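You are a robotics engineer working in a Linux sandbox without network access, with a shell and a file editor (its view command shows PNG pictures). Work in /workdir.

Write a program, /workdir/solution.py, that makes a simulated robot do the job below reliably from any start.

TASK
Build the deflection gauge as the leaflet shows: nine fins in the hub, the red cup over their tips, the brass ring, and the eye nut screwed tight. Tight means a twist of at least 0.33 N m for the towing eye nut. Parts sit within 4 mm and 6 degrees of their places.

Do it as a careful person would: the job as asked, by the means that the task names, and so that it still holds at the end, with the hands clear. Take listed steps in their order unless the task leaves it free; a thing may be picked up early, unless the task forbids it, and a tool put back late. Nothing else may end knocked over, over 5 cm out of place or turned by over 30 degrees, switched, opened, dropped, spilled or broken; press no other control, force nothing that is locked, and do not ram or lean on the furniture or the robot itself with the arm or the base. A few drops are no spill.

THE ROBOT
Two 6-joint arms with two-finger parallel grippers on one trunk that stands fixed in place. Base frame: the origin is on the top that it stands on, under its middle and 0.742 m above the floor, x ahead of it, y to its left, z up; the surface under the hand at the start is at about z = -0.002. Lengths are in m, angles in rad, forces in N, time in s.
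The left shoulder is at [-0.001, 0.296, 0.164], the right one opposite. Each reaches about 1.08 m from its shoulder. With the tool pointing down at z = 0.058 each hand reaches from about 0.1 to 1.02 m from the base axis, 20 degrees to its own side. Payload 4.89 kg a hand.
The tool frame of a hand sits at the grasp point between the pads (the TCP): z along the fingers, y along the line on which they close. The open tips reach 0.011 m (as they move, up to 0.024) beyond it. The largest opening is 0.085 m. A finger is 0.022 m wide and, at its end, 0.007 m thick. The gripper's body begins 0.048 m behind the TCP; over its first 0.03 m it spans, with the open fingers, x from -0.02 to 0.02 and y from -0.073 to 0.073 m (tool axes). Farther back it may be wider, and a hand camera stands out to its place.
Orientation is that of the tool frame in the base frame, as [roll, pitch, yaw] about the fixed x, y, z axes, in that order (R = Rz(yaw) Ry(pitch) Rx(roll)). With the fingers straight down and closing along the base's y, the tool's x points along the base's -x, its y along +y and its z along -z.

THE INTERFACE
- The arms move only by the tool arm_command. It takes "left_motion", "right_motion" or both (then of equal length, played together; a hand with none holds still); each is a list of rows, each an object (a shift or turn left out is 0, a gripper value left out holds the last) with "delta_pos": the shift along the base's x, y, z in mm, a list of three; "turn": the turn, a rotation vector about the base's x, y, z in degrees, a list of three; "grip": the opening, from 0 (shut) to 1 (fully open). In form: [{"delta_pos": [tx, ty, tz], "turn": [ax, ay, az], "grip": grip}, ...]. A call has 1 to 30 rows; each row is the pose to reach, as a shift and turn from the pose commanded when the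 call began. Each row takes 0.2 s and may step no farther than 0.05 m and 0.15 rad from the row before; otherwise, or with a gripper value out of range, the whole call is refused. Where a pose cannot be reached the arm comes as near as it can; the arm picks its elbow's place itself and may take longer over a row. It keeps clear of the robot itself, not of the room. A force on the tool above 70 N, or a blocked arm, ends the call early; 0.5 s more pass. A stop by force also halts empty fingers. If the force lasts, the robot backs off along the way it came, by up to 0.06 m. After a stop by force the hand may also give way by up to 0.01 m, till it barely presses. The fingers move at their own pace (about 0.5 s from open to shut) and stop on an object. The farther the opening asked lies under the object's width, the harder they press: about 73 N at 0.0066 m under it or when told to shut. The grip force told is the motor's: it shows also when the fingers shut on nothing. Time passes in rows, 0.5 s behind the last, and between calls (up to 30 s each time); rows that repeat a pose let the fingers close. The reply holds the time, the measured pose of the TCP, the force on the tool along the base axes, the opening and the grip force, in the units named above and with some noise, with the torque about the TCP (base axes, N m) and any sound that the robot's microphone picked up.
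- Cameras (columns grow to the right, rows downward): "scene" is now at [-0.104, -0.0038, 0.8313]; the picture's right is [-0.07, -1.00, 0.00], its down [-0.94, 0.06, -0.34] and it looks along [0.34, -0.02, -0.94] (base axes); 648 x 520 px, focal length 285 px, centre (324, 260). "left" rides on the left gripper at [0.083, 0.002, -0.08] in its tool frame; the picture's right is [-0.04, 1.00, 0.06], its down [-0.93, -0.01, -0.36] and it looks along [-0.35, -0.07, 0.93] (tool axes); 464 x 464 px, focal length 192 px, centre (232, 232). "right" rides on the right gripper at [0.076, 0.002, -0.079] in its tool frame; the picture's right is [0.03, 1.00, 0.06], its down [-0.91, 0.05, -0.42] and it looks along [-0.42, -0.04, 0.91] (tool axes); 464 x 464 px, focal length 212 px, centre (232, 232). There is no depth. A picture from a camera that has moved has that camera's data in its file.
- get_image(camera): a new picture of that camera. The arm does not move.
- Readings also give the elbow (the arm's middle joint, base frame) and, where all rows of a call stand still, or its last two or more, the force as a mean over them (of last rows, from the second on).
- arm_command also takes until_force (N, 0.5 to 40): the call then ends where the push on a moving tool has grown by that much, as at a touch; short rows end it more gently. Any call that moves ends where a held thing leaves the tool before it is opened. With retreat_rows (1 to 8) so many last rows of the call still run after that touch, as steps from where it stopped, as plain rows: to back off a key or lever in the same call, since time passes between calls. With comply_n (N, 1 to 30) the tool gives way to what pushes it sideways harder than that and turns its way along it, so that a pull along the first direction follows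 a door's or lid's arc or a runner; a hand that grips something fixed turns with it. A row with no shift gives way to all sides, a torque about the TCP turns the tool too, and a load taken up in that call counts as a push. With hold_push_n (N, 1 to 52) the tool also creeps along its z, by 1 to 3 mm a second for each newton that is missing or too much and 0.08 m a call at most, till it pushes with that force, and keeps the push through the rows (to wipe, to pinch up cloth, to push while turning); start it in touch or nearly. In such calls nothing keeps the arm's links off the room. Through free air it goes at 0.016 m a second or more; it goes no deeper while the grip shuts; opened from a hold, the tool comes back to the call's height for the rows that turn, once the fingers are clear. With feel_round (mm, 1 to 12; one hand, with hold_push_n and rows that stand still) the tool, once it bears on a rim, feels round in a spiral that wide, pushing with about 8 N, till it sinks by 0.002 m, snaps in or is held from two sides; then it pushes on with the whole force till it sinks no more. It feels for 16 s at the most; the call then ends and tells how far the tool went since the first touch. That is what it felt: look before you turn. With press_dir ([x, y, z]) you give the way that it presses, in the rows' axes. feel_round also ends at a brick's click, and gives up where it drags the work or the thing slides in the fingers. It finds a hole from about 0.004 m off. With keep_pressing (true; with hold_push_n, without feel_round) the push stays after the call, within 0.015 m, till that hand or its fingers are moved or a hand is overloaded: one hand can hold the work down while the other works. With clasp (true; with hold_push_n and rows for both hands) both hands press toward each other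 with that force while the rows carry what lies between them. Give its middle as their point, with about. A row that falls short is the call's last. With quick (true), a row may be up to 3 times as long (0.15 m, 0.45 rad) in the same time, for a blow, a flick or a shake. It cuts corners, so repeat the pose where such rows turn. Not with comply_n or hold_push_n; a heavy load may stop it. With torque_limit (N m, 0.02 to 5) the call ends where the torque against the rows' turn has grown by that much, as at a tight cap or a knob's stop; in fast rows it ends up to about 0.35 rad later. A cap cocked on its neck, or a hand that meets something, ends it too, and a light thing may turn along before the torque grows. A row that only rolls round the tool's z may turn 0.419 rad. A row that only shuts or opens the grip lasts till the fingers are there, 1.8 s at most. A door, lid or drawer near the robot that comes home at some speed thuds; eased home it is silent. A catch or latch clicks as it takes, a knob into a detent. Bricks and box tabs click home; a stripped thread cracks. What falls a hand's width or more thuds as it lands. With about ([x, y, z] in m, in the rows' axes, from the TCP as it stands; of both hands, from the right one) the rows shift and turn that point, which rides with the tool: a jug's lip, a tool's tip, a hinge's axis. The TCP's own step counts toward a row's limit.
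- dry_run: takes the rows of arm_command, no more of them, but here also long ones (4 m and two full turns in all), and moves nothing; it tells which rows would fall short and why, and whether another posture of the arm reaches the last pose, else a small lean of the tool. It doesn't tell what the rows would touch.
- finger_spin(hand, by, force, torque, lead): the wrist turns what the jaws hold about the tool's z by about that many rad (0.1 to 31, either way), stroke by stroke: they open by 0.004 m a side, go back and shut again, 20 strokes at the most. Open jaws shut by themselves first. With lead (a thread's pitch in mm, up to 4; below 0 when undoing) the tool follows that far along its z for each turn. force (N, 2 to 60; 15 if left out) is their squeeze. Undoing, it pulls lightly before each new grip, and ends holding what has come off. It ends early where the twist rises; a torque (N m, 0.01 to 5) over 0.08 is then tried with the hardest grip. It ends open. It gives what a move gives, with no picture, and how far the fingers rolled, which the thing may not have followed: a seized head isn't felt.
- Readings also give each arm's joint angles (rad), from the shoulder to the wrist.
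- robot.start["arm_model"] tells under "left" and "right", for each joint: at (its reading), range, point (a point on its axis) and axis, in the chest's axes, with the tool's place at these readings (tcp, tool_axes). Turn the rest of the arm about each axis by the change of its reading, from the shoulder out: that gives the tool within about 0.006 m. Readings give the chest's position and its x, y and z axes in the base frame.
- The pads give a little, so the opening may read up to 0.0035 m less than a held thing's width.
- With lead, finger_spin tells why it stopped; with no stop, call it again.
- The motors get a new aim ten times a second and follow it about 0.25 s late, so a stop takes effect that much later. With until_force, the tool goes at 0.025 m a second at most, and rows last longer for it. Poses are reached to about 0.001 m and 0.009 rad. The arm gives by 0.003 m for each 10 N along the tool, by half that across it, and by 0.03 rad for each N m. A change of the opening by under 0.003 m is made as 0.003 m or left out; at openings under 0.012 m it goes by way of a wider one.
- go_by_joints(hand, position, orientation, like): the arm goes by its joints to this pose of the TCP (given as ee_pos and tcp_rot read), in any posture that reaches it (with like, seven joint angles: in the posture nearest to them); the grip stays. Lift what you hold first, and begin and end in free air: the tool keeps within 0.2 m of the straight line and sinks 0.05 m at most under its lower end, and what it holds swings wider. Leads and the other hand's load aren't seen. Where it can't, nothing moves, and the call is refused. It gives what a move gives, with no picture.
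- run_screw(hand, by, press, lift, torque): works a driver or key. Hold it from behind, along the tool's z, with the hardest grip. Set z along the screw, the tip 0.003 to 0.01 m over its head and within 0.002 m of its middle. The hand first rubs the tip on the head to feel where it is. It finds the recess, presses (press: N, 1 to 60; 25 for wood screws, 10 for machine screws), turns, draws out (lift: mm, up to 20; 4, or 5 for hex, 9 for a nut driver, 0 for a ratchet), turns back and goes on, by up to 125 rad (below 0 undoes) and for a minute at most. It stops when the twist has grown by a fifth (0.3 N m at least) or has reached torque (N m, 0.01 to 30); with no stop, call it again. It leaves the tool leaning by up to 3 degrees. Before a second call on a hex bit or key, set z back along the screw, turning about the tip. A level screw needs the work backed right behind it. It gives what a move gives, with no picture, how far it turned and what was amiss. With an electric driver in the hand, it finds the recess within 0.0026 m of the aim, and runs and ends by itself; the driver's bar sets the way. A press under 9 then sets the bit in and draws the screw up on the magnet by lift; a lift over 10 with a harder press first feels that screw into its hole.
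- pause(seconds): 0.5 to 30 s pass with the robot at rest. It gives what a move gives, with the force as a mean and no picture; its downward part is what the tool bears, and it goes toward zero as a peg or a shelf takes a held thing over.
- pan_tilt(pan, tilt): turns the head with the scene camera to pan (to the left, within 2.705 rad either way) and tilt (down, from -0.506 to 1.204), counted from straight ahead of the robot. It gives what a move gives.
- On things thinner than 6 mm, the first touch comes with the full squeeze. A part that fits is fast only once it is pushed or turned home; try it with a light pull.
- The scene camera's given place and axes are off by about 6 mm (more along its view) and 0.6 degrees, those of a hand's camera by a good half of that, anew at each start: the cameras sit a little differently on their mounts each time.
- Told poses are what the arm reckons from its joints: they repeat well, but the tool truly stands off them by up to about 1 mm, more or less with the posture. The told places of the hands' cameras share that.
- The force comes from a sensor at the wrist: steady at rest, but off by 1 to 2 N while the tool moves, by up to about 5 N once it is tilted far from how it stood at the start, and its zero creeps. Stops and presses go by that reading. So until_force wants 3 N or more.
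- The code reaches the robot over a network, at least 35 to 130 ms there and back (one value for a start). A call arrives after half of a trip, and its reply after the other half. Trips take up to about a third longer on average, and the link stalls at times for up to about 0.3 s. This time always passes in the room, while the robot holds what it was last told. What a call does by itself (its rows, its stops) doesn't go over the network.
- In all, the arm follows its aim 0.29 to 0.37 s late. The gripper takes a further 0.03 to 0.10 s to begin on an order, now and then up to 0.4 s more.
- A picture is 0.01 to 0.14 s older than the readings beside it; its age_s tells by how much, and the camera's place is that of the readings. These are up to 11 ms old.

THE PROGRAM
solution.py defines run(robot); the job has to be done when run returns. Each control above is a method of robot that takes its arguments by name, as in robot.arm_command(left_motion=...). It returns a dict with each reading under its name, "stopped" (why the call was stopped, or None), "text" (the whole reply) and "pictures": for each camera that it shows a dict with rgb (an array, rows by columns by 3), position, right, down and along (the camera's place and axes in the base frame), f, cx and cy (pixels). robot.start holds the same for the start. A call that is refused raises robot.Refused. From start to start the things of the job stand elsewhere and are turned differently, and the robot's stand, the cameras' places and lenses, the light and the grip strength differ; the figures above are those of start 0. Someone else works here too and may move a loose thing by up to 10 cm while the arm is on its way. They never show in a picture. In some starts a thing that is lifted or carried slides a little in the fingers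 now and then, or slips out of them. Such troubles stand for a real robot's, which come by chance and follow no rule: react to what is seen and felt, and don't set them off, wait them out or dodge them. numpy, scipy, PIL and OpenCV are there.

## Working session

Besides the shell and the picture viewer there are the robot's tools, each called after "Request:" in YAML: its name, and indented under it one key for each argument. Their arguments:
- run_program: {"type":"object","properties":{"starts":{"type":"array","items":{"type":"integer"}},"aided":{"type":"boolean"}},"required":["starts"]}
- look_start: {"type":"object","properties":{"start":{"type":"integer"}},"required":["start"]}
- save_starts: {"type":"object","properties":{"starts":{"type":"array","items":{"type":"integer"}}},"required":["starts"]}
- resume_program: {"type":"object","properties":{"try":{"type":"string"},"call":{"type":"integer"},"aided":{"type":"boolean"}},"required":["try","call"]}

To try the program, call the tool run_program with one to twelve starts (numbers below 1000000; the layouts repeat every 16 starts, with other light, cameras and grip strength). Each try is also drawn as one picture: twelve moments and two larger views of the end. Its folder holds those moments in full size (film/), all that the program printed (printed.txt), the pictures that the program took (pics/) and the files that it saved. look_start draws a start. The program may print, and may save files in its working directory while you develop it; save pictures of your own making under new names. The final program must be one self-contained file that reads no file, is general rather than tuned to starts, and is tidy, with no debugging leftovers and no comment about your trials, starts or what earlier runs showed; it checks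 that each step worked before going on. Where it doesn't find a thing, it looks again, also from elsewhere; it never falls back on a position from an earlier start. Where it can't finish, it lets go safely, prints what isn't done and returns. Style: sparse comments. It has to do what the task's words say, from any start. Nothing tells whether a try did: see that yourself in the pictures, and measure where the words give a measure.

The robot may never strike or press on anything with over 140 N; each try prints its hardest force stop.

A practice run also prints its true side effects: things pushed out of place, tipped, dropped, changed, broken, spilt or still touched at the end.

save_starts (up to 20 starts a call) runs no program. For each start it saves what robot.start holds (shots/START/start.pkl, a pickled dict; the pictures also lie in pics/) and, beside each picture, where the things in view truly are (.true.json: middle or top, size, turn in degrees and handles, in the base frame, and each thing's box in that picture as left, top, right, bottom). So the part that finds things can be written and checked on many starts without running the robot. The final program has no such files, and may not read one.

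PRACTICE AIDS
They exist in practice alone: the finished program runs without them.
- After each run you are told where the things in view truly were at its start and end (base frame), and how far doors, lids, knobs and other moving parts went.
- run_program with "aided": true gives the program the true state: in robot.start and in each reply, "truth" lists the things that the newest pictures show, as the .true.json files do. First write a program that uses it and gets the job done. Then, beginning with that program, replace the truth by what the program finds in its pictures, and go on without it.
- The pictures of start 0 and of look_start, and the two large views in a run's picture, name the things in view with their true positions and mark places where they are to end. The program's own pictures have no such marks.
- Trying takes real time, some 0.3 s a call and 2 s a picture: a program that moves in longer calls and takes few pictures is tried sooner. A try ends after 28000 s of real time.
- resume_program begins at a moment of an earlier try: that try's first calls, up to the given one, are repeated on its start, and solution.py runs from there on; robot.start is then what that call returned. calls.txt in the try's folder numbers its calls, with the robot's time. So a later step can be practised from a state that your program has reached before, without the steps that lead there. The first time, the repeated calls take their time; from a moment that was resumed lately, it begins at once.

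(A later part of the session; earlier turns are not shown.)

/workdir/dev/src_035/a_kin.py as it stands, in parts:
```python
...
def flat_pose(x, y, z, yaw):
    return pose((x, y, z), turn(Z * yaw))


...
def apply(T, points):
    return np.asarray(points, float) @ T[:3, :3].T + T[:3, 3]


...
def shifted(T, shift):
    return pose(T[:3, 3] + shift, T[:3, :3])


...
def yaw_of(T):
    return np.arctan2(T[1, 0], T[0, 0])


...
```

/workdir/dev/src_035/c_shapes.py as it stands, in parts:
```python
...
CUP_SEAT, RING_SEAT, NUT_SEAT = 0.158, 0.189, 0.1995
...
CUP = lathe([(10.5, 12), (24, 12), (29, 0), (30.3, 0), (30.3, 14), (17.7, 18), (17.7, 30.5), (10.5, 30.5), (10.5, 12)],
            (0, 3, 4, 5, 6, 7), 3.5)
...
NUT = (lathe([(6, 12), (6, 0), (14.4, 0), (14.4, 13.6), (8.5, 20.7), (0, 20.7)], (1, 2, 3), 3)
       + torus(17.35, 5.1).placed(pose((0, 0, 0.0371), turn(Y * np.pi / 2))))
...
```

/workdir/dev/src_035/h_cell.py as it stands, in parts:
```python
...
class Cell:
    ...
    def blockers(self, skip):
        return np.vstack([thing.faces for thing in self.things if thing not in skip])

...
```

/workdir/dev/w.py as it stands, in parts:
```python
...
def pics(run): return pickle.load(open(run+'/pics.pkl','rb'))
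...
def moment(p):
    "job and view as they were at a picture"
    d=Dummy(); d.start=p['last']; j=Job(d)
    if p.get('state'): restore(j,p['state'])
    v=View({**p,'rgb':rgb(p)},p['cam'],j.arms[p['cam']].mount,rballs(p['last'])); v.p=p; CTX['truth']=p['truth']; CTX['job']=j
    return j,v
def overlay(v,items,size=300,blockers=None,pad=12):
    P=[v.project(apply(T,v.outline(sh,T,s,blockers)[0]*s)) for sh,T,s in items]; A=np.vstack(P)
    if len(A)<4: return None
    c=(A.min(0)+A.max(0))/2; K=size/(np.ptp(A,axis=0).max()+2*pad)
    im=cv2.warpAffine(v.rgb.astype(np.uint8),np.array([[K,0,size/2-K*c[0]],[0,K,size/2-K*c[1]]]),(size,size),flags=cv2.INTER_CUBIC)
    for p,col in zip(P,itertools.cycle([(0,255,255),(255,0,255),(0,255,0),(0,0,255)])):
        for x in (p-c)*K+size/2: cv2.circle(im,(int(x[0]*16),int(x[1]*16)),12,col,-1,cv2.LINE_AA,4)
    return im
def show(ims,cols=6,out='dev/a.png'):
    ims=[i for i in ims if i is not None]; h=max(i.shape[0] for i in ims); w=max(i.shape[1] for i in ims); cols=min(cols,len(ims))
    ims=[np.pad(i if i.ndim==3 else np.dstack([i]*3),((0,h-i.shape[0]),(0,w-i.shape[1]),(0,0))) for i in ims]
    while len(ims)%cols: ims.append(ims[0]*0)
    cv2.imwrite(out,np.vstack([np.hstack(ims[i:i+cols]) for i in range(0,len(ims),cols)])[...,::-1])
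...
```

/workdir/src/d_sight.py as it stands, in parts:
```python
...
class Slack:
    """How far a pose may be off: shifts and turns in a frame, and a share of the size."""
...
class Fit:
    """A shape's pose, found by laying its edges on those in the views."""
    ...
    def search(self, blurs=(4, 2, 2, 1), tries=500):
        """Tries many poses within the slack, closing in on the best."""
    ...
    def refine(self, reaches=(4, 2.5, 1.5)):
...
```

```bash
cd /workdir && cat src/g_arm.py src/h_cell.py
```

```text
# ---------------------------------------------------------------- moving the arms

HIGH = 0.35
BERTH = 0.02  # arms that pass each other more closely are steered aside by the robot
GIVE = np.array([0.15, 0.15, 0.3]) * MM  # for each newton on a tool that points down


class Mishap(Exception):
    """A step that went wrong; another attempt may mend it."""


def eased(hand, a, b):
    """Calls' worth of tool poses that lead from one posture to another, each ending at rest."""
    count = 2
    while count < 29:
        t = np.linspace(0, 1, count + 1)[:, None]
        poses = chain(hand, a + (b - a) * (0.4 * t + 0.6 * t * t * (3 - 2 * t)))[1]
        excess = np.max([np.divide(gap(A, B), (0.046, 0.14)) for A, B in zip(poses, poses[1:])])
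        if excess <= 1:
            if max(gap(poses[0], T)[1] for T in poses) > 2.8:
                break
            return [list(poses[1:])]
        count = max(count + 1, int(count * excess))
    return eased(hand, a, (a + b) / 2) + eased(hand, (a + b) / 2, b)


class Arm:
    CAMERA, GAZE = np.array([0.08, 0, -0.08]), unit((-0.2, 0, 1))

    def __init__(self, cell, hand):
        self.cell, self.hand = cell, hand
        self.mount, self.seating, self.blocked = np.eye(4), True, []
        self.load = self.hold = self.least_width = None

    @property
    def other(self):
        return self.cell.arms[OTHER[self.hand]]

    def reads(self, name):
        return np.array(self.cell.now[f"{self.hand}_{name}"], float)

    @property
    def tool(self):
        return pose(self.reads("ee_pos"), Rotation.from_euler("xyz", self.reads("tcp_rot")).as_matrix())

    @property
    def joints(self):
        return np.delete(self.reads("joint angles"), 2)

    @property
    def width(self):
        return float(np.clip(self.reads("width"), 0, FULL_OPEN))

    @property
    def roll_left(self):
        """How far the wrist can still turn clockwise."""
        return 2.85 - self.joints[5] * MIRROR[self.hand][1]

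    def balls(self, q=None):
        centres, radii = arm_balls(self.hand, self.joints if q is None else q, hand_balls(self.width))
        return np.column_stack([centres[0], radii])

    def carry(self, thing, hold=None):
        self.load, self.hold, self.least_width = thing, hold, 0.5 * self.width
        if thing:
            thing.T = self.tool @ hold

    def space(self, opening=None, skip=(), load=None, hold=None, alone=False, berth=0.0):
        """The room for this arm; alone leaves out the other arm, which can step aside."""
        load, hold, other = load or self.load, self.hold if hold is None else hold, self.other
        balls = hand_balls(self.width if opening is None else opening)
        if load and load not in skip:
            balls = np.vstack([balls, load.balls(hold)])
        robot = [] if alone else arm_solids(other.hand, other.joints, other.width)
        if robot and other.load is self.cell.nut and other.load in self.cell.seated():  # that hand will turn
            x, y, z = other.tool[:3, 3]
            robot += [drum(x, y, z - 0.02, z + 0.05, 0.05), drum(x, y, z + 0.06, z + 0.12, 0.1)]
        robot = [(frame, half, rim + berth, is_round) for frame, half, rim, is_round in robot]
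        return Space(self.hand, balls, self.cell.room([load, *skip]), robot, self.blocked)

    def rows(self, poses, opening=None):
        start, rows, last = self.tool, [], np.zeros(3)
        for T in poses:
            vector = turn_vector(T[:3, :3] @ start[:3, :3].T)
            turns = vector + np.array([[-1], [0], [1]]) * 2 * np.pi * unit(vector)
            last = turns[np.linalg.norm(turns - last, axis=1).argmin()]
            rows.append({"delta_pos": ((T - start)[:3, 3] / MM).tolist(), "turn": np.degrees(last).tolist()})
            if opening is not None:
                rows[-1]["grip"] = float(np.clip(opening / FULL_OPEN, 0, 1))
        return {f"{self.hand}_motion": rows}

    def play(self, poses, opening=None, **options):
        """Leads the tool through poses; tells whether it got to their end without a stop."""
        self.cell.now = self.cell.robot.arm_command(**self.rows([*poses, poses[-1]], opening), **options)
        if "blocked" in (self.cell.now["stopped"] or ""):
            self.blocked.append(self.joints)
        for arm in self.cell.arms.values():
            if arm.load:
                thing, thing.T = arm.load, arm.tool @ arm.hold
                if arm.width < arm.least_width:
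                    arm.carry(None)
                    self.cell.lose(thing, "slipped out of the fingers")
        return not self.cell.now["stopped"]

    def move(self, T, step=0.02, **options):
        distance, angle = gap(self.tool, T)
        return self.play(line(self.tool, T, max(step, distance / 28), max(0.1, angle / 28)), **options)

    def shift(self, by, step=0.02, **options):
        return self.move(shifted(self.tool, by), step, **options)

    def relax(self, free):
        """Gives way to the force that the tool has taken up since its sensor read free."""
        self.shift((self.reads("contact_force") - free) * GIVE)

    def grip(self, opening):
        if abs(opening - self.width) > 0.002:
            self.play([self.tool] * 3, opening)

    def can_follow(self, way, onward):
        some = way[::-1][::int(np.ceil(len(way) / (30 - len(onward))))][::-1]
        try:
            return "every row" in self.cell.robot.dry_run(**self.rows([*some, *onward]))["text"]
        except self.cell.robot.Refused:
            return False

    def travel(self, q, onward=()):
        """Goes to a posture by a free way, if there is one and the onward poses can follow."""
        space = self.space(berth=BERTH)
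        if self.load:  # a load may slide down on the way
            lower = inverse(self.tool) @ shifted(self.load.T, -Z * 0.02)
            space.tool_balls = np.vstack([space.tool_balls, self.load.balls(lower)])
        corners = space.path(self.joints, q, self.cell.rng)
        if corners is None:
            return False
        calls = [poses for a, b in zip(corners, corners[1:]) for poses in eased(self.hand, a, b)]
        if not self.can_follow(list(itertools.chain(*calls)), onward):
            return False
        self.follow(calls)
        return True

    def rise(self):
        for height in (HIGH + 0.05, HIGH, HIGH - 0.07):
            lift = height - self.tool[2, 3]
            q = joints_for(self.hand, shifted(self.tool, Z * lift))
            if lift < 0.02 or q is not None and self.space().admits(q, self.joints, 0.015) and self.travel(q):
                return

    def follow(self, calls):
        """Plays a planned way; where something unseen blocks it, backs off and shuns that spot from then on."""
        for poses in calls:
            way = [self.tool] + line(self.tool, poses[0], 0.045, 0.14) + poses[1:]
            if not self.play(way[1:]) or gap(self.tool, way[-1])[0] > 0.008:
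                k = max(1, np.argmin([np.dot(gap(self.tool, T), (1, 0.2)) for T in way]))
                self.blocked += [q for q in (joints_for(self.hand, T) for T in way[k:k + 4]) if q is not None]
                self.move(way[max(k - 2, 0)])
                raise Mishap(f"the {self.hand} arm was held up on its way")

    def reach(self, poses, opening=None):
        """Goes to the first of some poses, with the other arm out of the way of them all."""
        space = self.space(opening, alone=True)
        rows = space.straight(poses)
        if rows is None or not self.can_swing(rows[0, 0]):
            return False
        if not self.other.load and not self.other.make_room(*arm_balls(self.hand, rows, space.tool_balls)):
            return False
        if not self.travel(rows[0], poses[1:] + [shifted(poses[-1], 0.003 * out) for out in spokes(4)[1:]]):
            return False
        if opening is not None:
            self.grip(opening)
        return True

    def can_swing(self, to):
        """Whether the low shoulder clears the things on the bench while the first joint turns to an angle."""
        rows = np.tile(self.joints, (int(abs(to - self.joints[0]) / 0.08) + 2, 1))
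        rows[:, 0] = np.linspace(rows[0, 0], to, len(rows))
        centres, radii = arm_balls(self.hand, rows, np.zeros((0, 4)))
        gaps = (solid_distances(centres[:, :5], self.cell.room([self.load])) - radii[:5, None]).min(1)
        return np.all(gaps >= np.minimum(0.006, gaps[0] - 0.001))

    def make_room(self, centres, radii):
        """Steps away from where the other arm's balls will be."""
        def clearance(q):
            return min((solid_distances(centres, arm_solids(self.hand, q, self.width)) - radii[:, None]).min(), 0.08)

        now, space = self.joints, self.space()
        if clearance(now) > 0.05:
            return True
        rests = [np.array([q1, q2, q3, q2 + q3, np.pi / 2, 0.9 * now[5]])
                 for q1 in (now[0], *np.arange(-1.2, 1.7, 0.2)) if self.can_swing(q1)
                 for q2, q3 in ((-0.6, 2.0), (-0.3, 1.5), (-0.6, 1.6), (0, 1.1), (-0.4, 1.0))]
        rests = [q for q in rests if clearance(q) > max(clearance(now) + 0.005, 0.012) and space.leeway(q) > 0.008]
        rests.sort(key=lambda q: joint_travel(q, now) - 30 * clearance(q))
        return any(self.travel(q) for q in rests[:5]) or clearance(now) > 0.012

    def picture(self):
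        picture = self.cell.robot.get_image(camera=self.hand)["pictures"][self.hand]
        return View(picture, self.hand, self.mount, np.vstack([self.balls(), self.other.balls()]))

    def look(self, point, radius, distances, merit, skip=()):
        """A view of what lies around a point, from a direction of high merit; None if there is no room for it."""
        space, now, options = self.space(berth=BERTH / 2), self.joints, []
        screens, rim = self.cell.solids(skip) + self.space().robot, point + spokes(8) * radius
        for rise, out, distance in itertools.product((0.15, 0.5, 0.85, 1.2), spokes(10)[1:], distances):
            back = np.cos(rise) * out + np.sin(rise) * Z
            eye = point + back * distance
            rays = rim + np.arange(0.04, distance, 0.01)[:, None, None] * unit(eye - rim)
            shown = (solid_distances(rays, screens).min((0, 2)) > 0.003).mean()
            if merit(back) > 0 and shown > 0.4:
                for roll in spokes(8)[1:]:
                    R = axes_from(Z, -back) @ axes_from(roll, Z) @ axes_from(X, self.GAZE).T
                    q = joints_for(self.hand, pose(eye - R @ self.CAMERA, R))
                    if q is not None:
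                        options.append((0.5 * joint_travel(q, now) + 4 * distance - 2 * merit(back) - 3 * shown, q))
        options.sort(key=first)
        free = (q for _, q in options if space.admits(q, now, 0.018) and self.can_swing(q[0]) and self.sees(q, point))
        return self.picture() if any(self.travel(q) for q in itertools.islice(free, 4)) else None

    def sees(self, q, point):
        eye = apply(tool_at(self.hand, q), self.CAMERA)
        rays = unit(point + spokes(4) * 0.015 - eye)
        return ball_ranges(eye, rays, np.vstack([self.balls(q), FIXED_BALLS])).min() > np.linalg.norm(point - eye)


# ---------------------------------------------------------------- what is where

POSSIBLE, LIKELY, SURE = 0.28, 0.4, 0.5
SEARCH_SPOTS = (0.05, 0.12), (0.05, 0.3), (0.27, 0.12), (0.29, 0.36), (0.25, 0.6), (0.5, 0.3)


def around(point, reach):
    return point[:2] + [[-reach], [reach]]


def lookout(hand, q1, out, target, roll):
    """A posture with the given first joint whose camera looks from high up toward a target."""
    ahead, side = np.array([np.cos(q1), np.sin(q1), 0]), np.array([-np.sin(q1), np.cos(q1), 0])
    wrist = (SHOULDER * (1, 1, 0) + SIDE_STEP * side + out * ahead + (HIGH + HAND) * Z) * MIRROR[hand]
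    lean = np.cross(-Z, unit(target - wrist))
    z = turn(unit(lean) * min(np.arcsin(np.linalg.norm(lean)), 0.6)) @ -Z
    q = joints_for(hand, pose((*(wrist + HAND * z)[:2], HIGH), axes_from(-ahead * MIRROR[hand], z)))
    return None if q is None else np.append(q[:5], roll)


class Cell:
    """The robot and what it knows of the bench."""

    def __init__(self, robot):
        self.robot, self.now, self.rng = robot, robot.start, np.random.default_rng(0)
        self.arms = {hand: Arm(self, hand) for hand in HANDS}
        self.bench, self.bounds, self.things, self.missing = -0.005, BOUNDS, [], {}
        self.hub, self.fins, self.cup, self.ring, self.nut = None, [], None, None, None
        self.hub_place, self.made_way_for = np.zeros(3), None

    def solids(self, skip=()):
        return [solid for thing in self.things if thing not in skip for solid in thing.solids()]

    def room(self, skip=()):
        """The bench, the things on it, and the space in which a missing thing may well be."""
        unknown = [drum(x, y, 0, high, radius)
                   for thing, (x, y, _) in self.missing.items() for high, radius in thing.scatter]
        if self.nut in self.missing:
            unknown.append(drum(*self.hub.centre[:2], 0, 0.28, 0.03))
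        return [block(pose(Z * (self.bench - 0.05)), (2, 2, 0.05))] + self.bounds + unknown + self.solids(skip)

    def seated(self):
        return [thing for thing in self.things if thing.seat is not None]

    def racks(self):
        return [thing for thing in self.things if isinstance(thing, Rack)]

    def fins_at(self, T):
        return [fin for fin in self.fins if fin in self.things and not self.holder(fin) and gap(T, fin.T)[0] < 0.012]

    def group(self, thing):
        """A thing and the parts that sit on it."""
        if isinstance(thing, Rack):
            return [thing] + [fin for slot in thing.slots for fin in self.fins_at(thing.T @ slot)]
        return [thing] + (self.seated() if thing is self.hub else [])

    def whole_shape(self, thing):
        shapes = (part.shape.placed(grown(inverse(thing.T) @ part.T, 1 / thing.size)) for part in self.group(thing))
        return sum(shapes, Shape())

    def free_arms(self):
        return [arm for arm in self.arms.values() if not arm.load]

    def holder(self, thing):
        return next((arm for arm in self.arms.values() if arm.load is thing), None)

    def seats(self, part):
        """Poses on the hub where the part may go next, each with a cost."""
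        if not isinstance(part, Fin):
            height = {self.cup: CUP_SEAT, self.ring: RING_SEAT, self.nut: NUT_SEAT}[part]
            return [(0.0, T) for T in spun(pose(Z * height * part.size), 16)]
        slots = [grown(seat, part.size) for seat in HUB_SEATS]
        filled = [any(fin.seat is not None and np.allclose(fin.seat, T) for fin in self.fins) for T in slots]
        return [(0.0 if filled[k - 1] or not any(filled) else 3.0 if filled[(k + 1) % FINS] else 6.0, slots[k])
                for k in range(FINS) if not filled[k]]

    def fold(self):
        """Lifts both hands high and draws them in, without sweeping the shoulders over the bench."""
        for arm in self.arms.values():
            arm.shift(Z * max(0.0, HIGH - arm.tool[2, 3]), 0.03, opening=0.016)
        for arm in self.arms.values():
            q, usual = arm.joints, joints_for(arm.hand, arm.tool)
            folded = np.array([q[0], -0.6, 2.0, 1.4, np.pi / 2, np.clip(q[5], -2.9, 2.9)])
            if f"{arm.hand} upper arm leant" in self.now["text"] and abs(q[0]) < 0.5:
                folded[0] += 0.2
            if usual is not None and np.abs(usual - q).max() < 0.1 and q[0] < 1.1:
                arm.follow(eased(arm.hand, q, folded))
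                continue
            for folded[0] in (q[0], min(q[0], 1.0)):
                T = tool_at(arm.hand, folded)
                self.now = self.robot.go_by_joints(
                    hand=arm.hand, position=T[:3, 3].tolist(), like=np.insert(folded, 2, 0).tolist(),
                    orientation=Rotation.from_matrix(T[:3, :3]).as_euler("xyz").tolist())

    def look_round(self, arm):
        views, q1 = [], arm.joints[0]
        rolls = np.linspace(2.6, -2.6, 7) * (1 if arm.joints[5] > 0 else -1)
        for roll, out, y in zip(rolls, (0.25, 0.5, 0.25, 0.38, 0.25, 0.5, 0.25), (-0.25, -0.25, 0, 0.25, -0.3, 0, 0.2)):
            for more in (0, 0.04, -0.05, 0.08, -0.1):
                q = lookout(arm.hand, q1, out + more, (0.17, y, 0) * MIRROR[arm.hand], roll)
                if q is not None and abs(q[1]) < 0.7 and arm.space().leeway(np.linspace(arm.joints, q, 20)) > 0.015:
                    calls = eased(arm.hand, arm.joints, q)
                    arm.follow(calls[:-1] + [calls[-1] + calls[-1][-1:]])
                    views.append(arm.picture())
                    break
        return views

    def survey(self):
        self.fold()
        views, self.things = [], []
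        for least_q1 in (-np.pi, 0.3, 0.9):
            heights = []
            for arm in self.arms.values():
                if arm.joints[0] < least_q1:
                    arm.travel(np.array([least_q1, -0.5, 1.9, 1.4, np.pi / 2, arm.joints[5]]))
                views += self.look_round(arm)
                heights.append(calibrate([view for view in views if view.hand == arm.hand], self.bench))
            self.bench = np.average([z for z, _ in heights], weights=[matches + 1 for _, matches in heights])
            hub = find_hub(views, self.bench)
            size = hub.size if hub.score > 0.35 else 0.96
            racks = find_racks(views, self.bench, size)
            self.hub, self.fins = Hub(hub.T, size), [Fin(fit.T, size) for rack in racks for fit in rack[1:]]
            self.things = [Rack(rack[0].T, size, len(rack) - 1) for rack in racks] + self.fins
            self.things += [self.hub] * int(hub.score > 0.35)
            leaflet = find_leaflet(views, self.bench, self.solids() + FIXED)
            if leaflet:
                self.things.append(Leaflet(leaflet.T, leaflet.size))
                self.bounds = BOUNDS + self.things[-1].surroundings()
            if self.hub in self.things and len(self.fins) >= FINS and (leaflet or least_q1 > 0):
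                break
        else:
            raise Mishap("the hub or some of the fins are nowhere to be seen")
        self.cup, self.ring, self.nut = (kind(pose((0.1, 0, self.bench)), size) for kind in (Cup, Ring, Nut))
        self.missing = {part: part.centre for part in (self.cup, self.ring, self.nut)
                        if not self.adopt(part, *self.find(part, views, BENCH_AREA))}

    def look_about(self, point, radius, count, distances, skip, facing=Z):
        """Views from several sides of what lies around a point."""
        def merit(back):
            novelty = min([0.8] + [np.linalg.norm(back - unit(view.eye - point)) for view in views])
            return novelty * (back[2] > 0.7 and abs(back @ facing) > 0.45)

        views = []
        for _ in range(count):
            arms = sorted(self.arms.values(), key=lambda arm: (bool(arm.load), np.linalg.norm(arm.tool[:3, 3] - point)))
            looks = (arm.look(point, radius, distances, merit, skip) for arm in arms)
            views += itertools.islice(filter(None, looks), 1)
        return views

    def find(self, thing, views, area):
        """Seeks a thing in the free slots, then on the bench; gives the worth and the pose of the best fit."""
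        group, size = self.group(thing), thing.size
        blockers, solids = self.blockers(group), self.solids(group) + FIXED + self.bounds
        fits = [Fit(thing.shape, T, size, in_slot(T, size, 0.08), views, blockers).search().refine()
                for T, _ in self.berths(thing)]
        found = [(worth_of(fit, thing), fit.T) for fit in fits]
        if all(worth < SURE for worth, _ in found):
            found += find_loose(thing, self.whole_shape(thing), views, self.bench, area, solids, blockers)
        if isinstance(thing, Fin):
            found = [(worth, T) for worth, T in found if not self.fins_at(T)]
        return max(found, key=first, default=(0.0, None))

    def adopt(self, thing, worth, T, least=LIKELY):
        """Takes a thing to be in a pose if the fit is worth enough, and tells whether it is."""
        if worth >= least:
            self.put(thing, T)
            within = 0.003, 0.07 + 0.1 * thing.small
            thing.seat = next((seat for G, seat in self.berths(thing) if np.all(np.less(gap(G, T), within))), None)
            self.things += [thing] * (thing not in self.things)
        return worth >= least

    def berths(self, thing):
        """Poses off the bench into which a thing may have fallen, each with its seat if that is on the hub."""
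        if isinstance(thing, Fin):
            slots = [rack.T @ slot for rack in self.racks() for slot in rack.slots]
            slots = [T for T in slots if self.fins_at(T) in ([], [thing])]
            return [(T, None) for T in slots] + [(self.hub.T @ seat, seat) for _, seat in self.seats(thing)]
        if thing is self.nut:
            seats = [T for sunk in (0.001, 0.004) for T in spun(pose(Z * (STUD_TOP * thing.size - sunk)), 16, np.pi)]
            return [(self.hub.T @ seat, seat) for seat in seats if self.ring.seat is not None]
        return [(self.hub.T @ seat, seat) for _, seat in self.seats(thing)[:1]] if thing.small else []

    def review(self, views):
        """Follows racks that the views show to have been shifted."""
        for rack in self.racks():
            shape, blockers = self.whole_shape(rack), self.blockers(self.group(rack))
            fit = Fit(shape, rack.T, rack.size, on_bench(rack.T, 0.004, 0.04), views, blockers).search().refine()
            if fit.count > 150 and fit.score > 0.35:
                self.put(rack, fit.T)
            elif fit.count > 150:
                self.adopt(rack, *self.find(rack, views, around(rack.centre, 0.15)))

    def examine(self, thing, views):
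        """A closer look at where a thing seems to be; gives what find gives."""
        facing, radius = (thing.T[:3, 1], 0.04) if isinstance(thing, Fin) else (Z, 0.02)
        try:
            close = self.look_about(thing.centre, radius, 2, (0.18, 0.24, 0.32, 0.4), self.group(thing), facing)
        finally:
            self.things.remove(thing)
            thing.seat = None
        return self.find(thing, close + nearest_views(views, thing.centre, 3 - len(close)), around(thing.centre, 0.03))

    def search(self, thing):
        """Looks for a thing where it was last, then all over the bench."""
        for arm in self.arms.values():
            arm.rise()
        last, views, best = np.append(self.missing[thing][:2], self.bench + 0.03), [], (0.0, None)
        spots = [np.array([x, y * side, last[2]]) for x, y in SEARCH_SPOTS for side in (-1, 1)]
        for spot in [last] + sorted(spots, key=lambda spot: np.linalg.norm(spot - last)):
            fresh = self.look_about(spot, 0.07, 3 if spot is last else 2, (0.26, 0.33, 0.4), self.group(thing))
            if fresh:
                views = nearest_views(views, spot, 2) + fresh
                self.review(views)
                if self.adopt(thing, *self.find(thing, views, around(spot, 0.14)), POSSIBLE):
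                    best = max(best, self.examine(thing, views), key=first)
                if best[0] >= SURE:
                    break
        if not self.adopt(thing, *best):
            raise Mishap(f"the {thing.name} is nowhere to be seen")
        del self.missing[thing]

    def put(self, thing, T):
        change = T @ inverse(thing.T)
        for part in self.group(thing):
            part.T = change @ part.T if part.seat is None else T @ part.seat
        thing.T = T

    def blockers(self, skip):
        return np.vstack([thing.faces for thing in self.things if thing not in skip])

    def sight(self, thing, view):
        """Brings a thing's pose up to date from one close view; tells whether the thing is there."""
        if self.holder(thing):
            slack = Slack(pose(thing.centre), 0.0015, 0.03)
        elif isinstance(thing, Fin) and thing.upright:
            slack = in_slot(thing.T, thing.size, 0.02)
        else:
            slack = on_bench(pose(thing.centre), 0.003, 0.08)
        fit = Fit(self.whole_shape(thing), thing.T, thing.size, slack, [view], self.blockers(self.group(thing)))
        if worth_of(fit.search((4, 2, 1)).refine(), thing) < 0.3:
            return False
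        self.put(thing, fit.T)
        if thing is self.hub:  # the fins have play, so only the hub's own edges tell its exact place
            fit = Fit(HUB_BASE, thing.T, thing.size, on_bench(thing.T, 0.001, 0.02), [view], self.blockers([thing]))
            self.put(thing, fit.refine((2.5, 1.5)).T)
        return True

    def lose(self, thing, how="is no longer where it was"):
        thing.seat = None
        self.things.remove(thing)
        self.missing[thing] = thing.centre
        raise Mishap(f"the {thing.name} {how}")
```

```bash
cd /workdir && export OMP_NUM_THREADS=1 OPENBLAS_NUM_THREADS=1 && cat > /tmp/b.py <<'E'
exec(open('dev/w.py').read())
print=__builtins__.print; ims=[]
for r in ['runs/032_start61','runs/033_start68','runs/033_start69']:
    j,v=moment(pics(r)[-1]); cup,nut=j.cup,j.nut
    axis = Fit(CUP, cup.T, cup.size, Slack(cup.T, (0.002, 0.002, 0), 0), [v], j.blockers([cup])).search().refine()
    seat = flat_pose(*apply(axis.T, Z * (NUT_SEAT - CUP_SEAT) * nut.size), yaw_of(nut.T))
    print(r,'cup',axis.score,axis.count,(axis.T-cup.T)[:3,3]*1000,'nut belief - seat',(nut.T-seat)[:3,3]*1000)
    fits = [Fit(NUT, shifted(seat, Z * up), nut.size, Slack(seat, (0.0002, 0.0002, 0.001), (0, 0, 0.02)), [v]).search().refine() for up in np.arange(0, 0.013, 0.003)]
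    for f in fits: print('  %.1f score %.2f count %d'%((f.T-seat)[2,3]*1000,f.score,f.count))
    b=max(fits,key=lambda f:f.score)
    ims+=[v.rgb,overlay(v,[(NUT,fits[0].T,nut.size)],464),overlay(v,[(NUT,b.T,nut.size)],464)]
show(ims,3)
E
python /tmp/b.py; cat src/f_things.py | sed -n 150,254p; grep -n "NUT" src/c_shapes.py
```

```text
runs/032_start61 cup 0.4121700269474197 82 [-1.2508 -2.4267  0.0041] nut belief - seat [1.2902 2.2105 1.5402]
  0.0 score 0.25 count 50
  3.9 score 0.36 count 46
  5.5 score 0.36 count 43
  9.0 score 0.29 count 40
  12.3 score 0.26 count 37
runs/033_start68 cup 0.29413856588064025 79 [ 3.9546 -2.3607 -0.    ] nut belief - seat [ 1.4637  1.4686 -1.6676]
  -1.2 score 0.25 count 49
  3.0 score 0.13 count 45
  6.8 score 0.20 count 40
  9.0 score 0.25 count 36
  11.7 score 0.18 count 36
runs/033_start69 cup 0.6638185153365024 78 [ 0.9138  1.3215 -0.0029] nut belief - seat [-0.9524  1.1547  1.3666]
  0.5 score 0.62 count 56
  1.3 score 0.58 count 55
  4.2 score 0.32 count 53
  8.6 score 0.27 count 50
  12.5 score 0.39 count 45
        return [pinch(tool_down(np.array([x, 0, z]) * self.size, yaw, lean * np.cos(yaw)) @ pose(Z * 0.018),
                      0.005 * self.size, 0.011, cost + 2 * abs(lean - leans[0]) + yaw / 2)
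                for lean in leans for yaw in (0, np.pi)]

    def grasps(self):
        return (self.face_grasps(0.034, 0.129, (0.1, 0.2, 0.45, 0.75))
                + self.face_grasps(0.04, 0.13, (0, -0.15, -0.3), 0.5))

    def steadying_grasps(self):
        return self.face_grasps(0.054, 0.098, (1.0, 0.8, 1.2)) + self.face_grasps(0.054, 0.088, (0.7, 0.6, 0.5), 0.5)

    def passing_grasps(self):
        flats = [(pose(np.multiply(middle, self.size), axes_from(Z, Y * side)) @ pose(-Z * 0.0012), width)
                 for middle, _, width in self.spans for side in (-1, 1)]
        return ([pinch(flat @ T, width * self.size, 0.014, 3 * lean + (width < 0.03))
                 for flat, width in flats for lean, T in leaning_tips((0, np.pi)) if lean < 0.7]
                + self.face_grasps(0.04, 0.08, (1.6, 1.2, 2.0))
                + [grasp for z in (0.06, 0.085) for grasp in self.face_grasps(0.0, z, (-1.6, -1.3, -1.9, -0.9, -2.3))])


class Cup(Thing):
    name, shape, middle, tint = "red cup", CUP, Z * 0.014, (0.3, 0.0)
    body = drum(0, 0, 0, 0.016, 0.0303), drum(0, 0, 0, 0.0305, 0.0177)
    OVER = pose(Z * 0.0305, turn(X * np.pi))

    def rests(self):
        return [(np.eye(4), 1), (self.OVER, 1), (pose((-0.011, 0, 0.0326), turn(Y * 2.223)), 12),
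                (pose((-0.014, 0, 0.0303), turn(Y * np.pi / 2)), 12)]

    def grasps(self):
        return round_grasps(0.018 * self.size + 0.002, 0.0354 * self.size)

    def passing_grasps(self):
        over, width = grown(self.OVER, self.size), 0.0606 * self.size
        return ([grasp._replace(T=over @ grasp.T) for grasp in round_grasps(0.019 * self.size, width)]
                + rim_grasps(0.005 * self.size, width, (1.57, 2.1)))


class Ring(Thing):
    name, shape, middle, tint = "brass ring", RING, Z * 0.005, (0.0, -0.3)
    body = [drum(0, 0, 0, 0.01, 0.0186)]

    def rests(self):
        return [(np.eye(4), 1), (pose((-0.005, 0, 0.0186), turn(Y * np.pi / 2)), 11)]

    def grasps(self):
        return round_grasps(0.002, 0.0372 * self.size)

    def passing_grasps(self):
        return rim_grasps(0.003 * self.size, 0.0372 * self.size, (1.57, 1.2, 1.95))


class Nut(Thing):
    name, shape, middle, tint = "eye nut", NUT, Z * 0.0371, (0.0, 1.0)
    spans = [(Z * 0.006, 0, 0.0288), (Z * 0.03, np.pi / 2, 0.0598)] + [(Z * 0.0371, k / 2, 0.0449) for k in (-1, 0, 1)]
    body = drum(0, 0, 0, 0.02, 0.0144), block(pose(Z * 0.037), (0.0051, 0.022, 0.022))

    def rests(self):
        return [(pose((-0.0362, 0, 0.0178), turn(Y * 1.792) @ turn(Z * np.pi)), 12), (np.eye(4), 12)]

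    def grasps(self):
        return [pinch(tool_down(Z * (0.0207 * self.size + 0.002), yaw), 0.0102 * self.size, 0.02, 0)
                for yaw in (-np.pi / 2, np.pi / 2)]

    def passing_grasps(self):
        collar, grasps = Z * (0.0155 * self.size - 0.011), []
        for side, roll, lean, end in itertools.product((0, np.pi), (0, 0.25, -0.25), (0, 0.3, 0.6, -0.2), (-1, 1)):
            tips = pose(collar, turn(Z * (side + roll)) @ turn(Y * lean) @ axes_from(Z * end, -X)) @ pose(Z * 0.006)
            grasps.append(pinch(tips, 0.0288 * self.size, 0.014, abs(roll) + abs(lean) + 0.2 * end))
        return grasps


def worth_of(fit, thing):
    colour = standing_out(fit, thing.tint) if thing.small else 0.0
    return fit.score * min(1.0, fit.count / (35 + 15 * len(fit.views))) + colour


def find_loose(thing, shape, views, bench, area, solids, blockers):
    """The likeliest poses, with their worth, in which a thing may rest within an area."""
    def rated(fit, doubt=0.0):
        centre = apply(fit.T, middle)
        doubt += 2.5 * (centre[2] - lowest) + (solid_distances(centre, solids).min() < 0)
        return worth_of(fit, thing) - doubt, fit

    size, middle, fits = thing.size, thing.middle * thing.size, []
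    if isinstance(thing, Fin):
        fits = find_stray_fin(views, size, bench, area, solids, blockers)
        return [(worth_of(fit, thing) - 0.08, fit.T) for fit in fits]
    lowest = bench + apply(thing.rests()[0][0], thing.middle)[2] * size
    for floor, (rest, headings) in itertools.product((0, HUB_TOP * size)[:1 + thing.small], thing.rests()):
        rest = shifted(grown(rest, size), Z * (bench + floor))
        level = Level(views, apply(rest, middle)[2], area)
        free, under = (clearances(level.grid + Z * (z - level.z), solids) for z in (level.z, bench + floor))
        allowed = (free > 0.002) & (under * floor < 1e-4)
        for T in level.likely(shape, size, spun(rest, headings), 2 if floor else 7, allowed):
            centre = apply(T, middle)
            near, slack = nearest_views(views, centre, 6), on_bench(pose(centre), 0.002, 0.15)
            turned = [Fit(shape, turned_about(T, centre, Z * yaw), size, slack, near, blockers)
                      for yaw in np.linspace(0, 2 * np.pi, min(headings, 12), endpoint=False)]
            fits += sorted(turned, key=lambda fit: fit.search((2, 2, 1), 150).refine((2.5, 1.5)).score)[-3:]
    found = sorted(map(rated, fits), key=first)
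    for _, fit in found[-6:] * thing.small:  # it may lean on something
        slack = Slack(pose(apply(fit.T, middle)), 0.004, 0.3)
        found.append(rated(Fit(shape, fit.T, size, slack, fit.views, blockers).search().refine(), 0.1))
    return [(worth, fit.T) for worth, fit in found]
100:CUP_SEAT, RING_SEAT, NUT_SEAT = 0.158, 0.189, 0.1995
114:NUT = (lathe([(6, 12), (6, 0), (14.4, 0), (14.4, 13.6), (8.5, 20.7), (0, 20.7)], (1, 2, 3), 3)
```

View /workdir/dev/a.png

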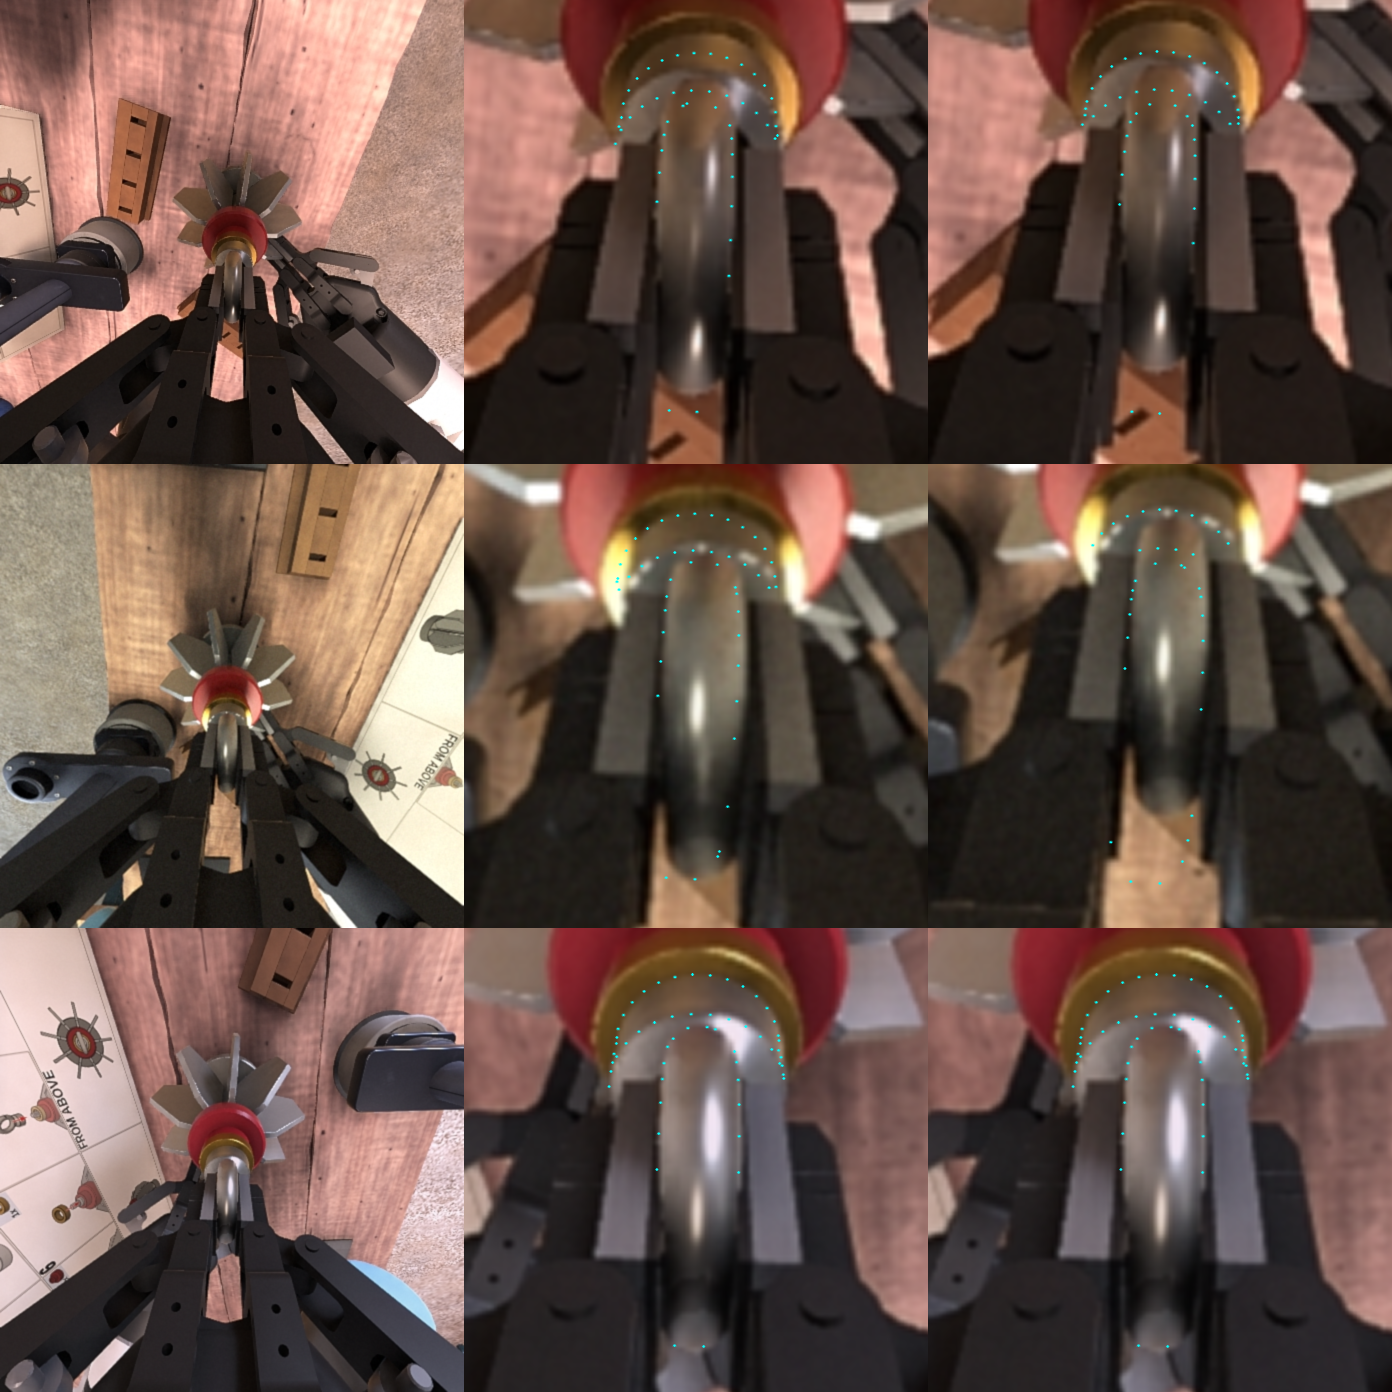

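```bash
cd /workdir && grep -n -A8 "def check_nut" dev/src_035/i_job.py; cat runs/035_start81/printed.txt; sed -n 92,118p src/c_shapes.py; ls runs | tail -40; cat dev/wrap.py
```

```text
393:    def check_nut(self):
394-        arm = self.holder(self.nut)
395-        self.measure_hold(arm, arm.picture())
396-        if (self.nut.T - self.hub.T)[2, 3] > NUT_SEAT * self.nut.size + 0.0035:
397-            raise Mishap("the eye nut binds above its seat")
398-
399-    def set_down(self, arm):
400-        """Lowers a loose part into a rack's free slot, or else onto a free spot of the bench."""
401-        part, space = arm.load, arm.space(arm.width + 0.012, [arm.load], alone=True)
The eye nut bears a twist of 0.63 N m.
Trouble: the eye nut binds above its seat.
Trouble: the eye nut binds above its seat.
Trouble: the eye nut binds above its seat.
Trouble: the eye nut binds above its seat.
Trouble: the eye nut binds above its seat.
Trouble: the eye nut binds above its seat.
Trouble: the eye nut binds above its seat.
Trouble: the eye nut binds above its seat.
Trouble: the eye nut binds above its seat.
Not done: seating the eye nut on the ring.

def rack_seats(slots):
    return [pose((-0.0155, (k - (slots - 1) / 2) * RACK_PITCH, 0.008)) for k in range(slots)]


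FINS, RACK_PITCH = 9, 0.0435
HUB_SEATS = [flat_pose(0, 0, 0, 2 * np.pi * k / FINS) @ pose((0.0145, 0, 0.0082)) for k in range(FINS)]
SLOT_DEPTH, HUB_RADIUS, HUB_TOP, STUD_TOP = 0.0244, 0.0475, 0.0326, 0.2125
CUP_SEAT, RING_SEAT, NUT_SEAT = 0.158, 0.189, 0.1995

SLOT = strokes([(-0.5, -2.75, 24.5), (19, -2.75, 24.5), (19, 2.75, 24.5), (-0.5, 2.75, 24.5)], 3.5)
HUB = sum((SLOT.placed(seat) for seat in HUB_SEATS),
          lathe([(47.4, 0), (47.3, 32.7), (10.2, 32.7), (10.2, 192), (5.3, 197), (5.3, 212), (0, 212)],
                (0, 1, 3, 5), 5))
HUB_BASE = Shape(HUB.faces, HUB.edges[HUB.edges[:, 0, 2] < 0.05], HUB.chords[HUB.chords[:, 0, 2] < 0.1])
FIN_SECTION = [(0, 0), (18.5, 0), (18.5, 24.3), (31.4, 24.3), (60, 59), (60, 112), (27, 146.8), (8.1, 146.8),
               (8.1, 157.7), (6, 159.8), (0, 159.8)]
FIN_CORNERS = np.insert(FIN_SECTION, 1, 0, axis=1) * MM
FIN = prism(FIN_SECTION, 2.5, (4, 80), 5)
CUP = lathe([(10.5, 12), (24, 12), (29, 0), (30.3, 0), (30.3, 14), (17.7, 18), (17.7, 30.5), (10.5, 30.5), (10.5, 12)],
            (0, 3, 4, 5, 6, 7), 3.5)
RING = lathe([(10.9, 0.4), (18.6, 0.4), (18.6, 10), (10.9, 10), (10.9, 0.4)], range(4), 2.5)
NUT = (lathe([(6, 12), (6, 0), (14.4, 0), (14.4, 13.6), (8.5, 20.7), (0, 20.7)], (1, 2, 3), 3)
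       + torus(17.35, 5.1).placed(pose((0, 0, 0.0371), turn(Y * np.pi / 2))))
PAGE = np.array([(97.5, 212.5, 0), (0, 212.5, 269), (0, -212.5, 269), (97.5, -212.5, 0)])
PAGE_SIDES = [strokes(PAGE[[k - 1, k]], 25, closed=False) for k in range(4)]
LEAFLET = prism([(-97.5, 0), (97.5, 0), (0, 269)], 212.5, (0, 90), 12)
031_start53
031_start54
031_start55
031_start56
032_start57
032_start58
032_start59
032_start61
032_start62
032_start63
032_start64
032_start65
032_start66
032_start67
032_start68
032_start69
033_start65
033_start66
033_start67
033_start68
033_start69
033_start70
033_start71
033_start72
033_start73
033_start74
033_start75
033_start77
034_start67
035_start79
035_start80
035_start81
035_start82
035_start83
035_start84
035_start85
035_start86
035_start87
035_start88
035_start89


# ======== dev wrapper
import pickle,time,traceback,base64,zlib
np.set_printoptions(precision=4,suppress=True,linewidth=220)
PICS=[];STATE={}; CTX={'n':0,'truth':[],'tag':'','job':None}
RESUME=None
def r1(v,k=1000): return np.round(np.asarray(v,float)*k,1)
def log(*a): print('%4d %6.1f'%(CTX['n'],CTX['job'].now['time_s']),*a)
class Spy:
    def __init__(s,r): s.r=r; s.start=r.start; s.Refused=r.Refused
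    def __getattr__(s,name):
        f=getattr(s.r,name)
        def call(**kw):
            CTX['n']+=1
            try: r=f(**kw)
            except s.Refused as e: log('   REFUSED',name,str(e)[:200]); raise
            CTX['truth']=r.get('truth',CTX['truth'])
            if name=='get_image':
                p=dict(r['pictures'][kw['camera']]); j=CTX['job']
                p.update(cam=kw['camera'],tag=CTX['tag'],truth=CTX['truth'],n=CTX['n'],last={k:v for k,v in j.now.items() if k not in('pictures','truth','arm_model')},state=snapshot(j))
                p['rgb']=cv2.imencode('.png',p['rgb'])[1]; PICS.append(p)
            elif name=='dry_run':
                if 'every row' not in r['text']: log('   DRY',r['text'][:230].replace('\n',' '))
            else:
                x=[l for l in r['text'].split('\n') if not l.startswith(('left_','right_','time_s','chest','head','left joints','right joints','hardest press','stops so far')) and 'changed by as much' not in l]
                if x: log('   NOTE',' | '.join(x)[:230])
            return r
        return call
def snapshot(j):
    if j.nut is None: return None
    allt=list(j.things)+[p for p in [j.hub,*j.fins,j.cup,j.ring,j.nut] if p not in j.things]
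    return dict(made=allt.index(j.made_way_for) if j.made_way_for else None,hub_place=j.hub_place,missing={allt.index(t):c for t,c in j.missing.items()},bench=j.bench,things=[(type(t).__name__,t.T,t.size,t.seat,t in j.things,round((t.shape.faces[...,1].max()-.018)/RACK_PITCH*2+1)) for t in allt],
                arms={h:(a.mount.copy(),allt.index(a.load) if a.load else None,a.hold,a.least_width,a.seating) for h,a in j.arms.items()})
def restore(j,S):
    j.bench=S['bench']; j.bounds=BOUNDS+[x for k,T,s,*_ in S['things'] if k=='Leaflet' for x in Leaflet(T,s).surroundings()]; allt=[]; j.things=[]; j.fins=[]
    for k,T,s,seat,there,slots in S['things']:
        t=Rack(T,s,slots) if k=='Rack' else globals()[k](T,s); t.seat=seat; allt.append(t)
        if there: j.things.append(t)
        if k=='Fin': j.fins.append(t)
        elif k in('Hub','Cup','Ring','Nut'): setattr(j,k.lower(),t)
    j.made_way_for=None if S.get('made') is None else allt[S['made']]
    j.hub_place=S.get('hub_place',j.hub.centre)
    M=S.get('missing',{}); j.missing={allt[i]:M[i] if isinstance(M,dict) else allt[i].centre for i in M}
    for h,(m,i,hold,lw,se) in S['arms'].items():
        a=j.arms[h]; a.mount[:]=m; a.load=None if i is None else allt[i]; a.hold=hold; a.least_width=lw; a.seating=se
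TC={'fin':('gauge fin',(.03,0,.08)),'hub':('hub',(0,0,.1063)),'red cup':('cup',(0,0,.0153)),'brass ring':('ring',(0,0,.005)),'eye nut':('nut',(0,0,.029))}
def vs_truth(t,T=None):
    if T is not None: t=__import__('copy').copy(t); t.T=T
    if t.name not in TC: return ''
    name,c=TC[t.name]; c=apply(t.T,np.array(c)*t.size); C=[x for x in CTX['truth'] if name in x['name']]
    if not C: return ''
    x=min(C,key=lambda x:np.linalg.norm(c-x['centre']))
    return 'TRUE-own %s tilt %d/%d'%(r1(t.T[:3,:3].T@(x['centre']-c)),x['tilt'],np.degrees(np.arccos(np.clip(t.T[2,2],-1,1))))
def trace(cls,name,after,before=None):
    f=getattr(cls,name)
    def g(s,*a,**k):
        b=before(s,*a,**k) if before else None
        r=f(s,*a,**k); after(s,r,b,*a,**k); return r
    setattr(cls,name,g)
LAST={}
trace(Fit,'refine',lambda s,r,b,*a,**k:LAST.update(fit=s))
_worth=worth_of
def worth_of(f,t): w=_worth(f,t); LAST['worth']=w; LAST['best']=max(LAST.get('best',0),w); return w
def delta(A,B): D_=inverse(A)@B; return '%s %s'%(r1(D_[:3,3]),r1(np.degrees(turn_vector(D_[:3,:3])),1))
def fs(): return 'pic %d score %.2f n %d'%(len(PICS)-1,LAST['fit'].score,LAST['fit'].count)
trace(Cell,'sight',lambda s,r,b,t,v:log('  sight',t.name,r,'worth %.2f'%LAST['worth'],fs(),delta(b,LAST['fit'].T),vs_truth(t)),lambda s,t,v:t.T)
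trace(Cell,'find',lambda s,r,b,t,*a:log('  find',t.name,'worth %.2f'%r[0],'pic',len(PICS)-1,*([apply(r[1],t.middle*t.size),vs_truth(t,r[1])] if r[0] else [])),lambda *a:LAST.update(best=0))
trace(Job,'measure_hold',lambda s,r,b,a,v,*x:log('  hold',a.hand,'by',v.hand,delta(b,a.hold),vs_truth(a.load)),lambda s,a,*x:a.hold)
trace(Job,'trim_hold',lambda s,r,b,a,v,*x:log('  trim',a.hand,fs(),delta(b,a.hold),vs_truth(a.load)),lambda s,a,*x:a.hold)
trace(Job,'slid',lambda s,r,b,a,v:log('  slid pic %d score %.2f n %d'%(len(PICS)-1,r.score,r.count),delta(a.load.T,r.T),vs_truth(a.load)))
trace(Job,'roll',lambda s,r,b,a,an,*x,**k:an>0 and log('  roll %.2f'%an,r,'h %.1f'%((s.nut.T[2,3]-s.hub.T[2,3]-NUT_SEAT*s.nut.size)*1000),'F',a.reads('contact_force'),'M',a.reads('moment'),'w %.1f'%(a.width*1000)))
trace(Job,'lower',lambda s,r,b,a,*x:log('  lower %.1f'%(r*1000),'stop',bool(s.now['stopped']),'F',r1(a.load.T[:3,:3].T@(a.reads('contact_force')-b),1),'M',r1(a.load.T[:3,:3].T@a.reads('moment'),100)),lambda s,a,*x:a.reads('contact_force'))
trace(Job,'take',lambda s,r,b,a,t,g,*x:log(' take',a.hand,t.name,r,'cost %.2f'%g.cost,t.centre,'w %.1f/%.1f'%(a.width*1000,g.width*1000),'F',a.reads('contact_force'),a.reads('grasp_force')))
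trace(Arm,'look',lambda s,r,b,*a,**k:log('  look',s.hand,r and r.eye))
def run(robot):
    job=CTX['job']=Job(Spy(robot)); t0=time.process_time()
    try:
        first=0
        if RESUME: first,S=pickle.loads(zlib.decompress(base64.b64decode(RESUME))); restore(job,S)
        for k,(name,step) in list(enumerate(job.steps()))[first:]:
            if k and 'experiment' in globals(): return experiment(job)
            STATE[CTX['n']]=(k,snapshot(job)); CTX['tag']=name; log('STEP',name,'cpu %.0f'%(time.process_time()-t0))
            if not job.attempt(step): log('FAILED',name); break
            if not k: log('bench %.1f size %.3f'%(job.bench*1000,job.hub.size),vs_truth(job.hub))
        else: log('DONE')
        STATE[CTX['n']]=(99,snapshot(job)); job.attempt(job.stand_back,False)
    except Exception: log('FAILED',traceback.format_exc()[-700:])
    finally:
        pickle.dump(PICS,open('pics.pkl','wb')); pickle.dump(STATE,open('state.pkl','wb'))
        open('log.txt','w').write('\n'.join(LINES)+'\n'); _print('slips',sum('slipped out' in l for l in LINES),'leant',sum('leant on' in l for l in LINES),' '.join(l[8:200] for l in LINES if ('Trouble' in l and 'slipped out' not in l) or 'DONE' in l)[-400:],*[l[-300:] for l in LINES if 'FAILED' in l])
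LINES=[]; _print=print
def print(*a): LINES.append(' '.join(map(str,a)))
```

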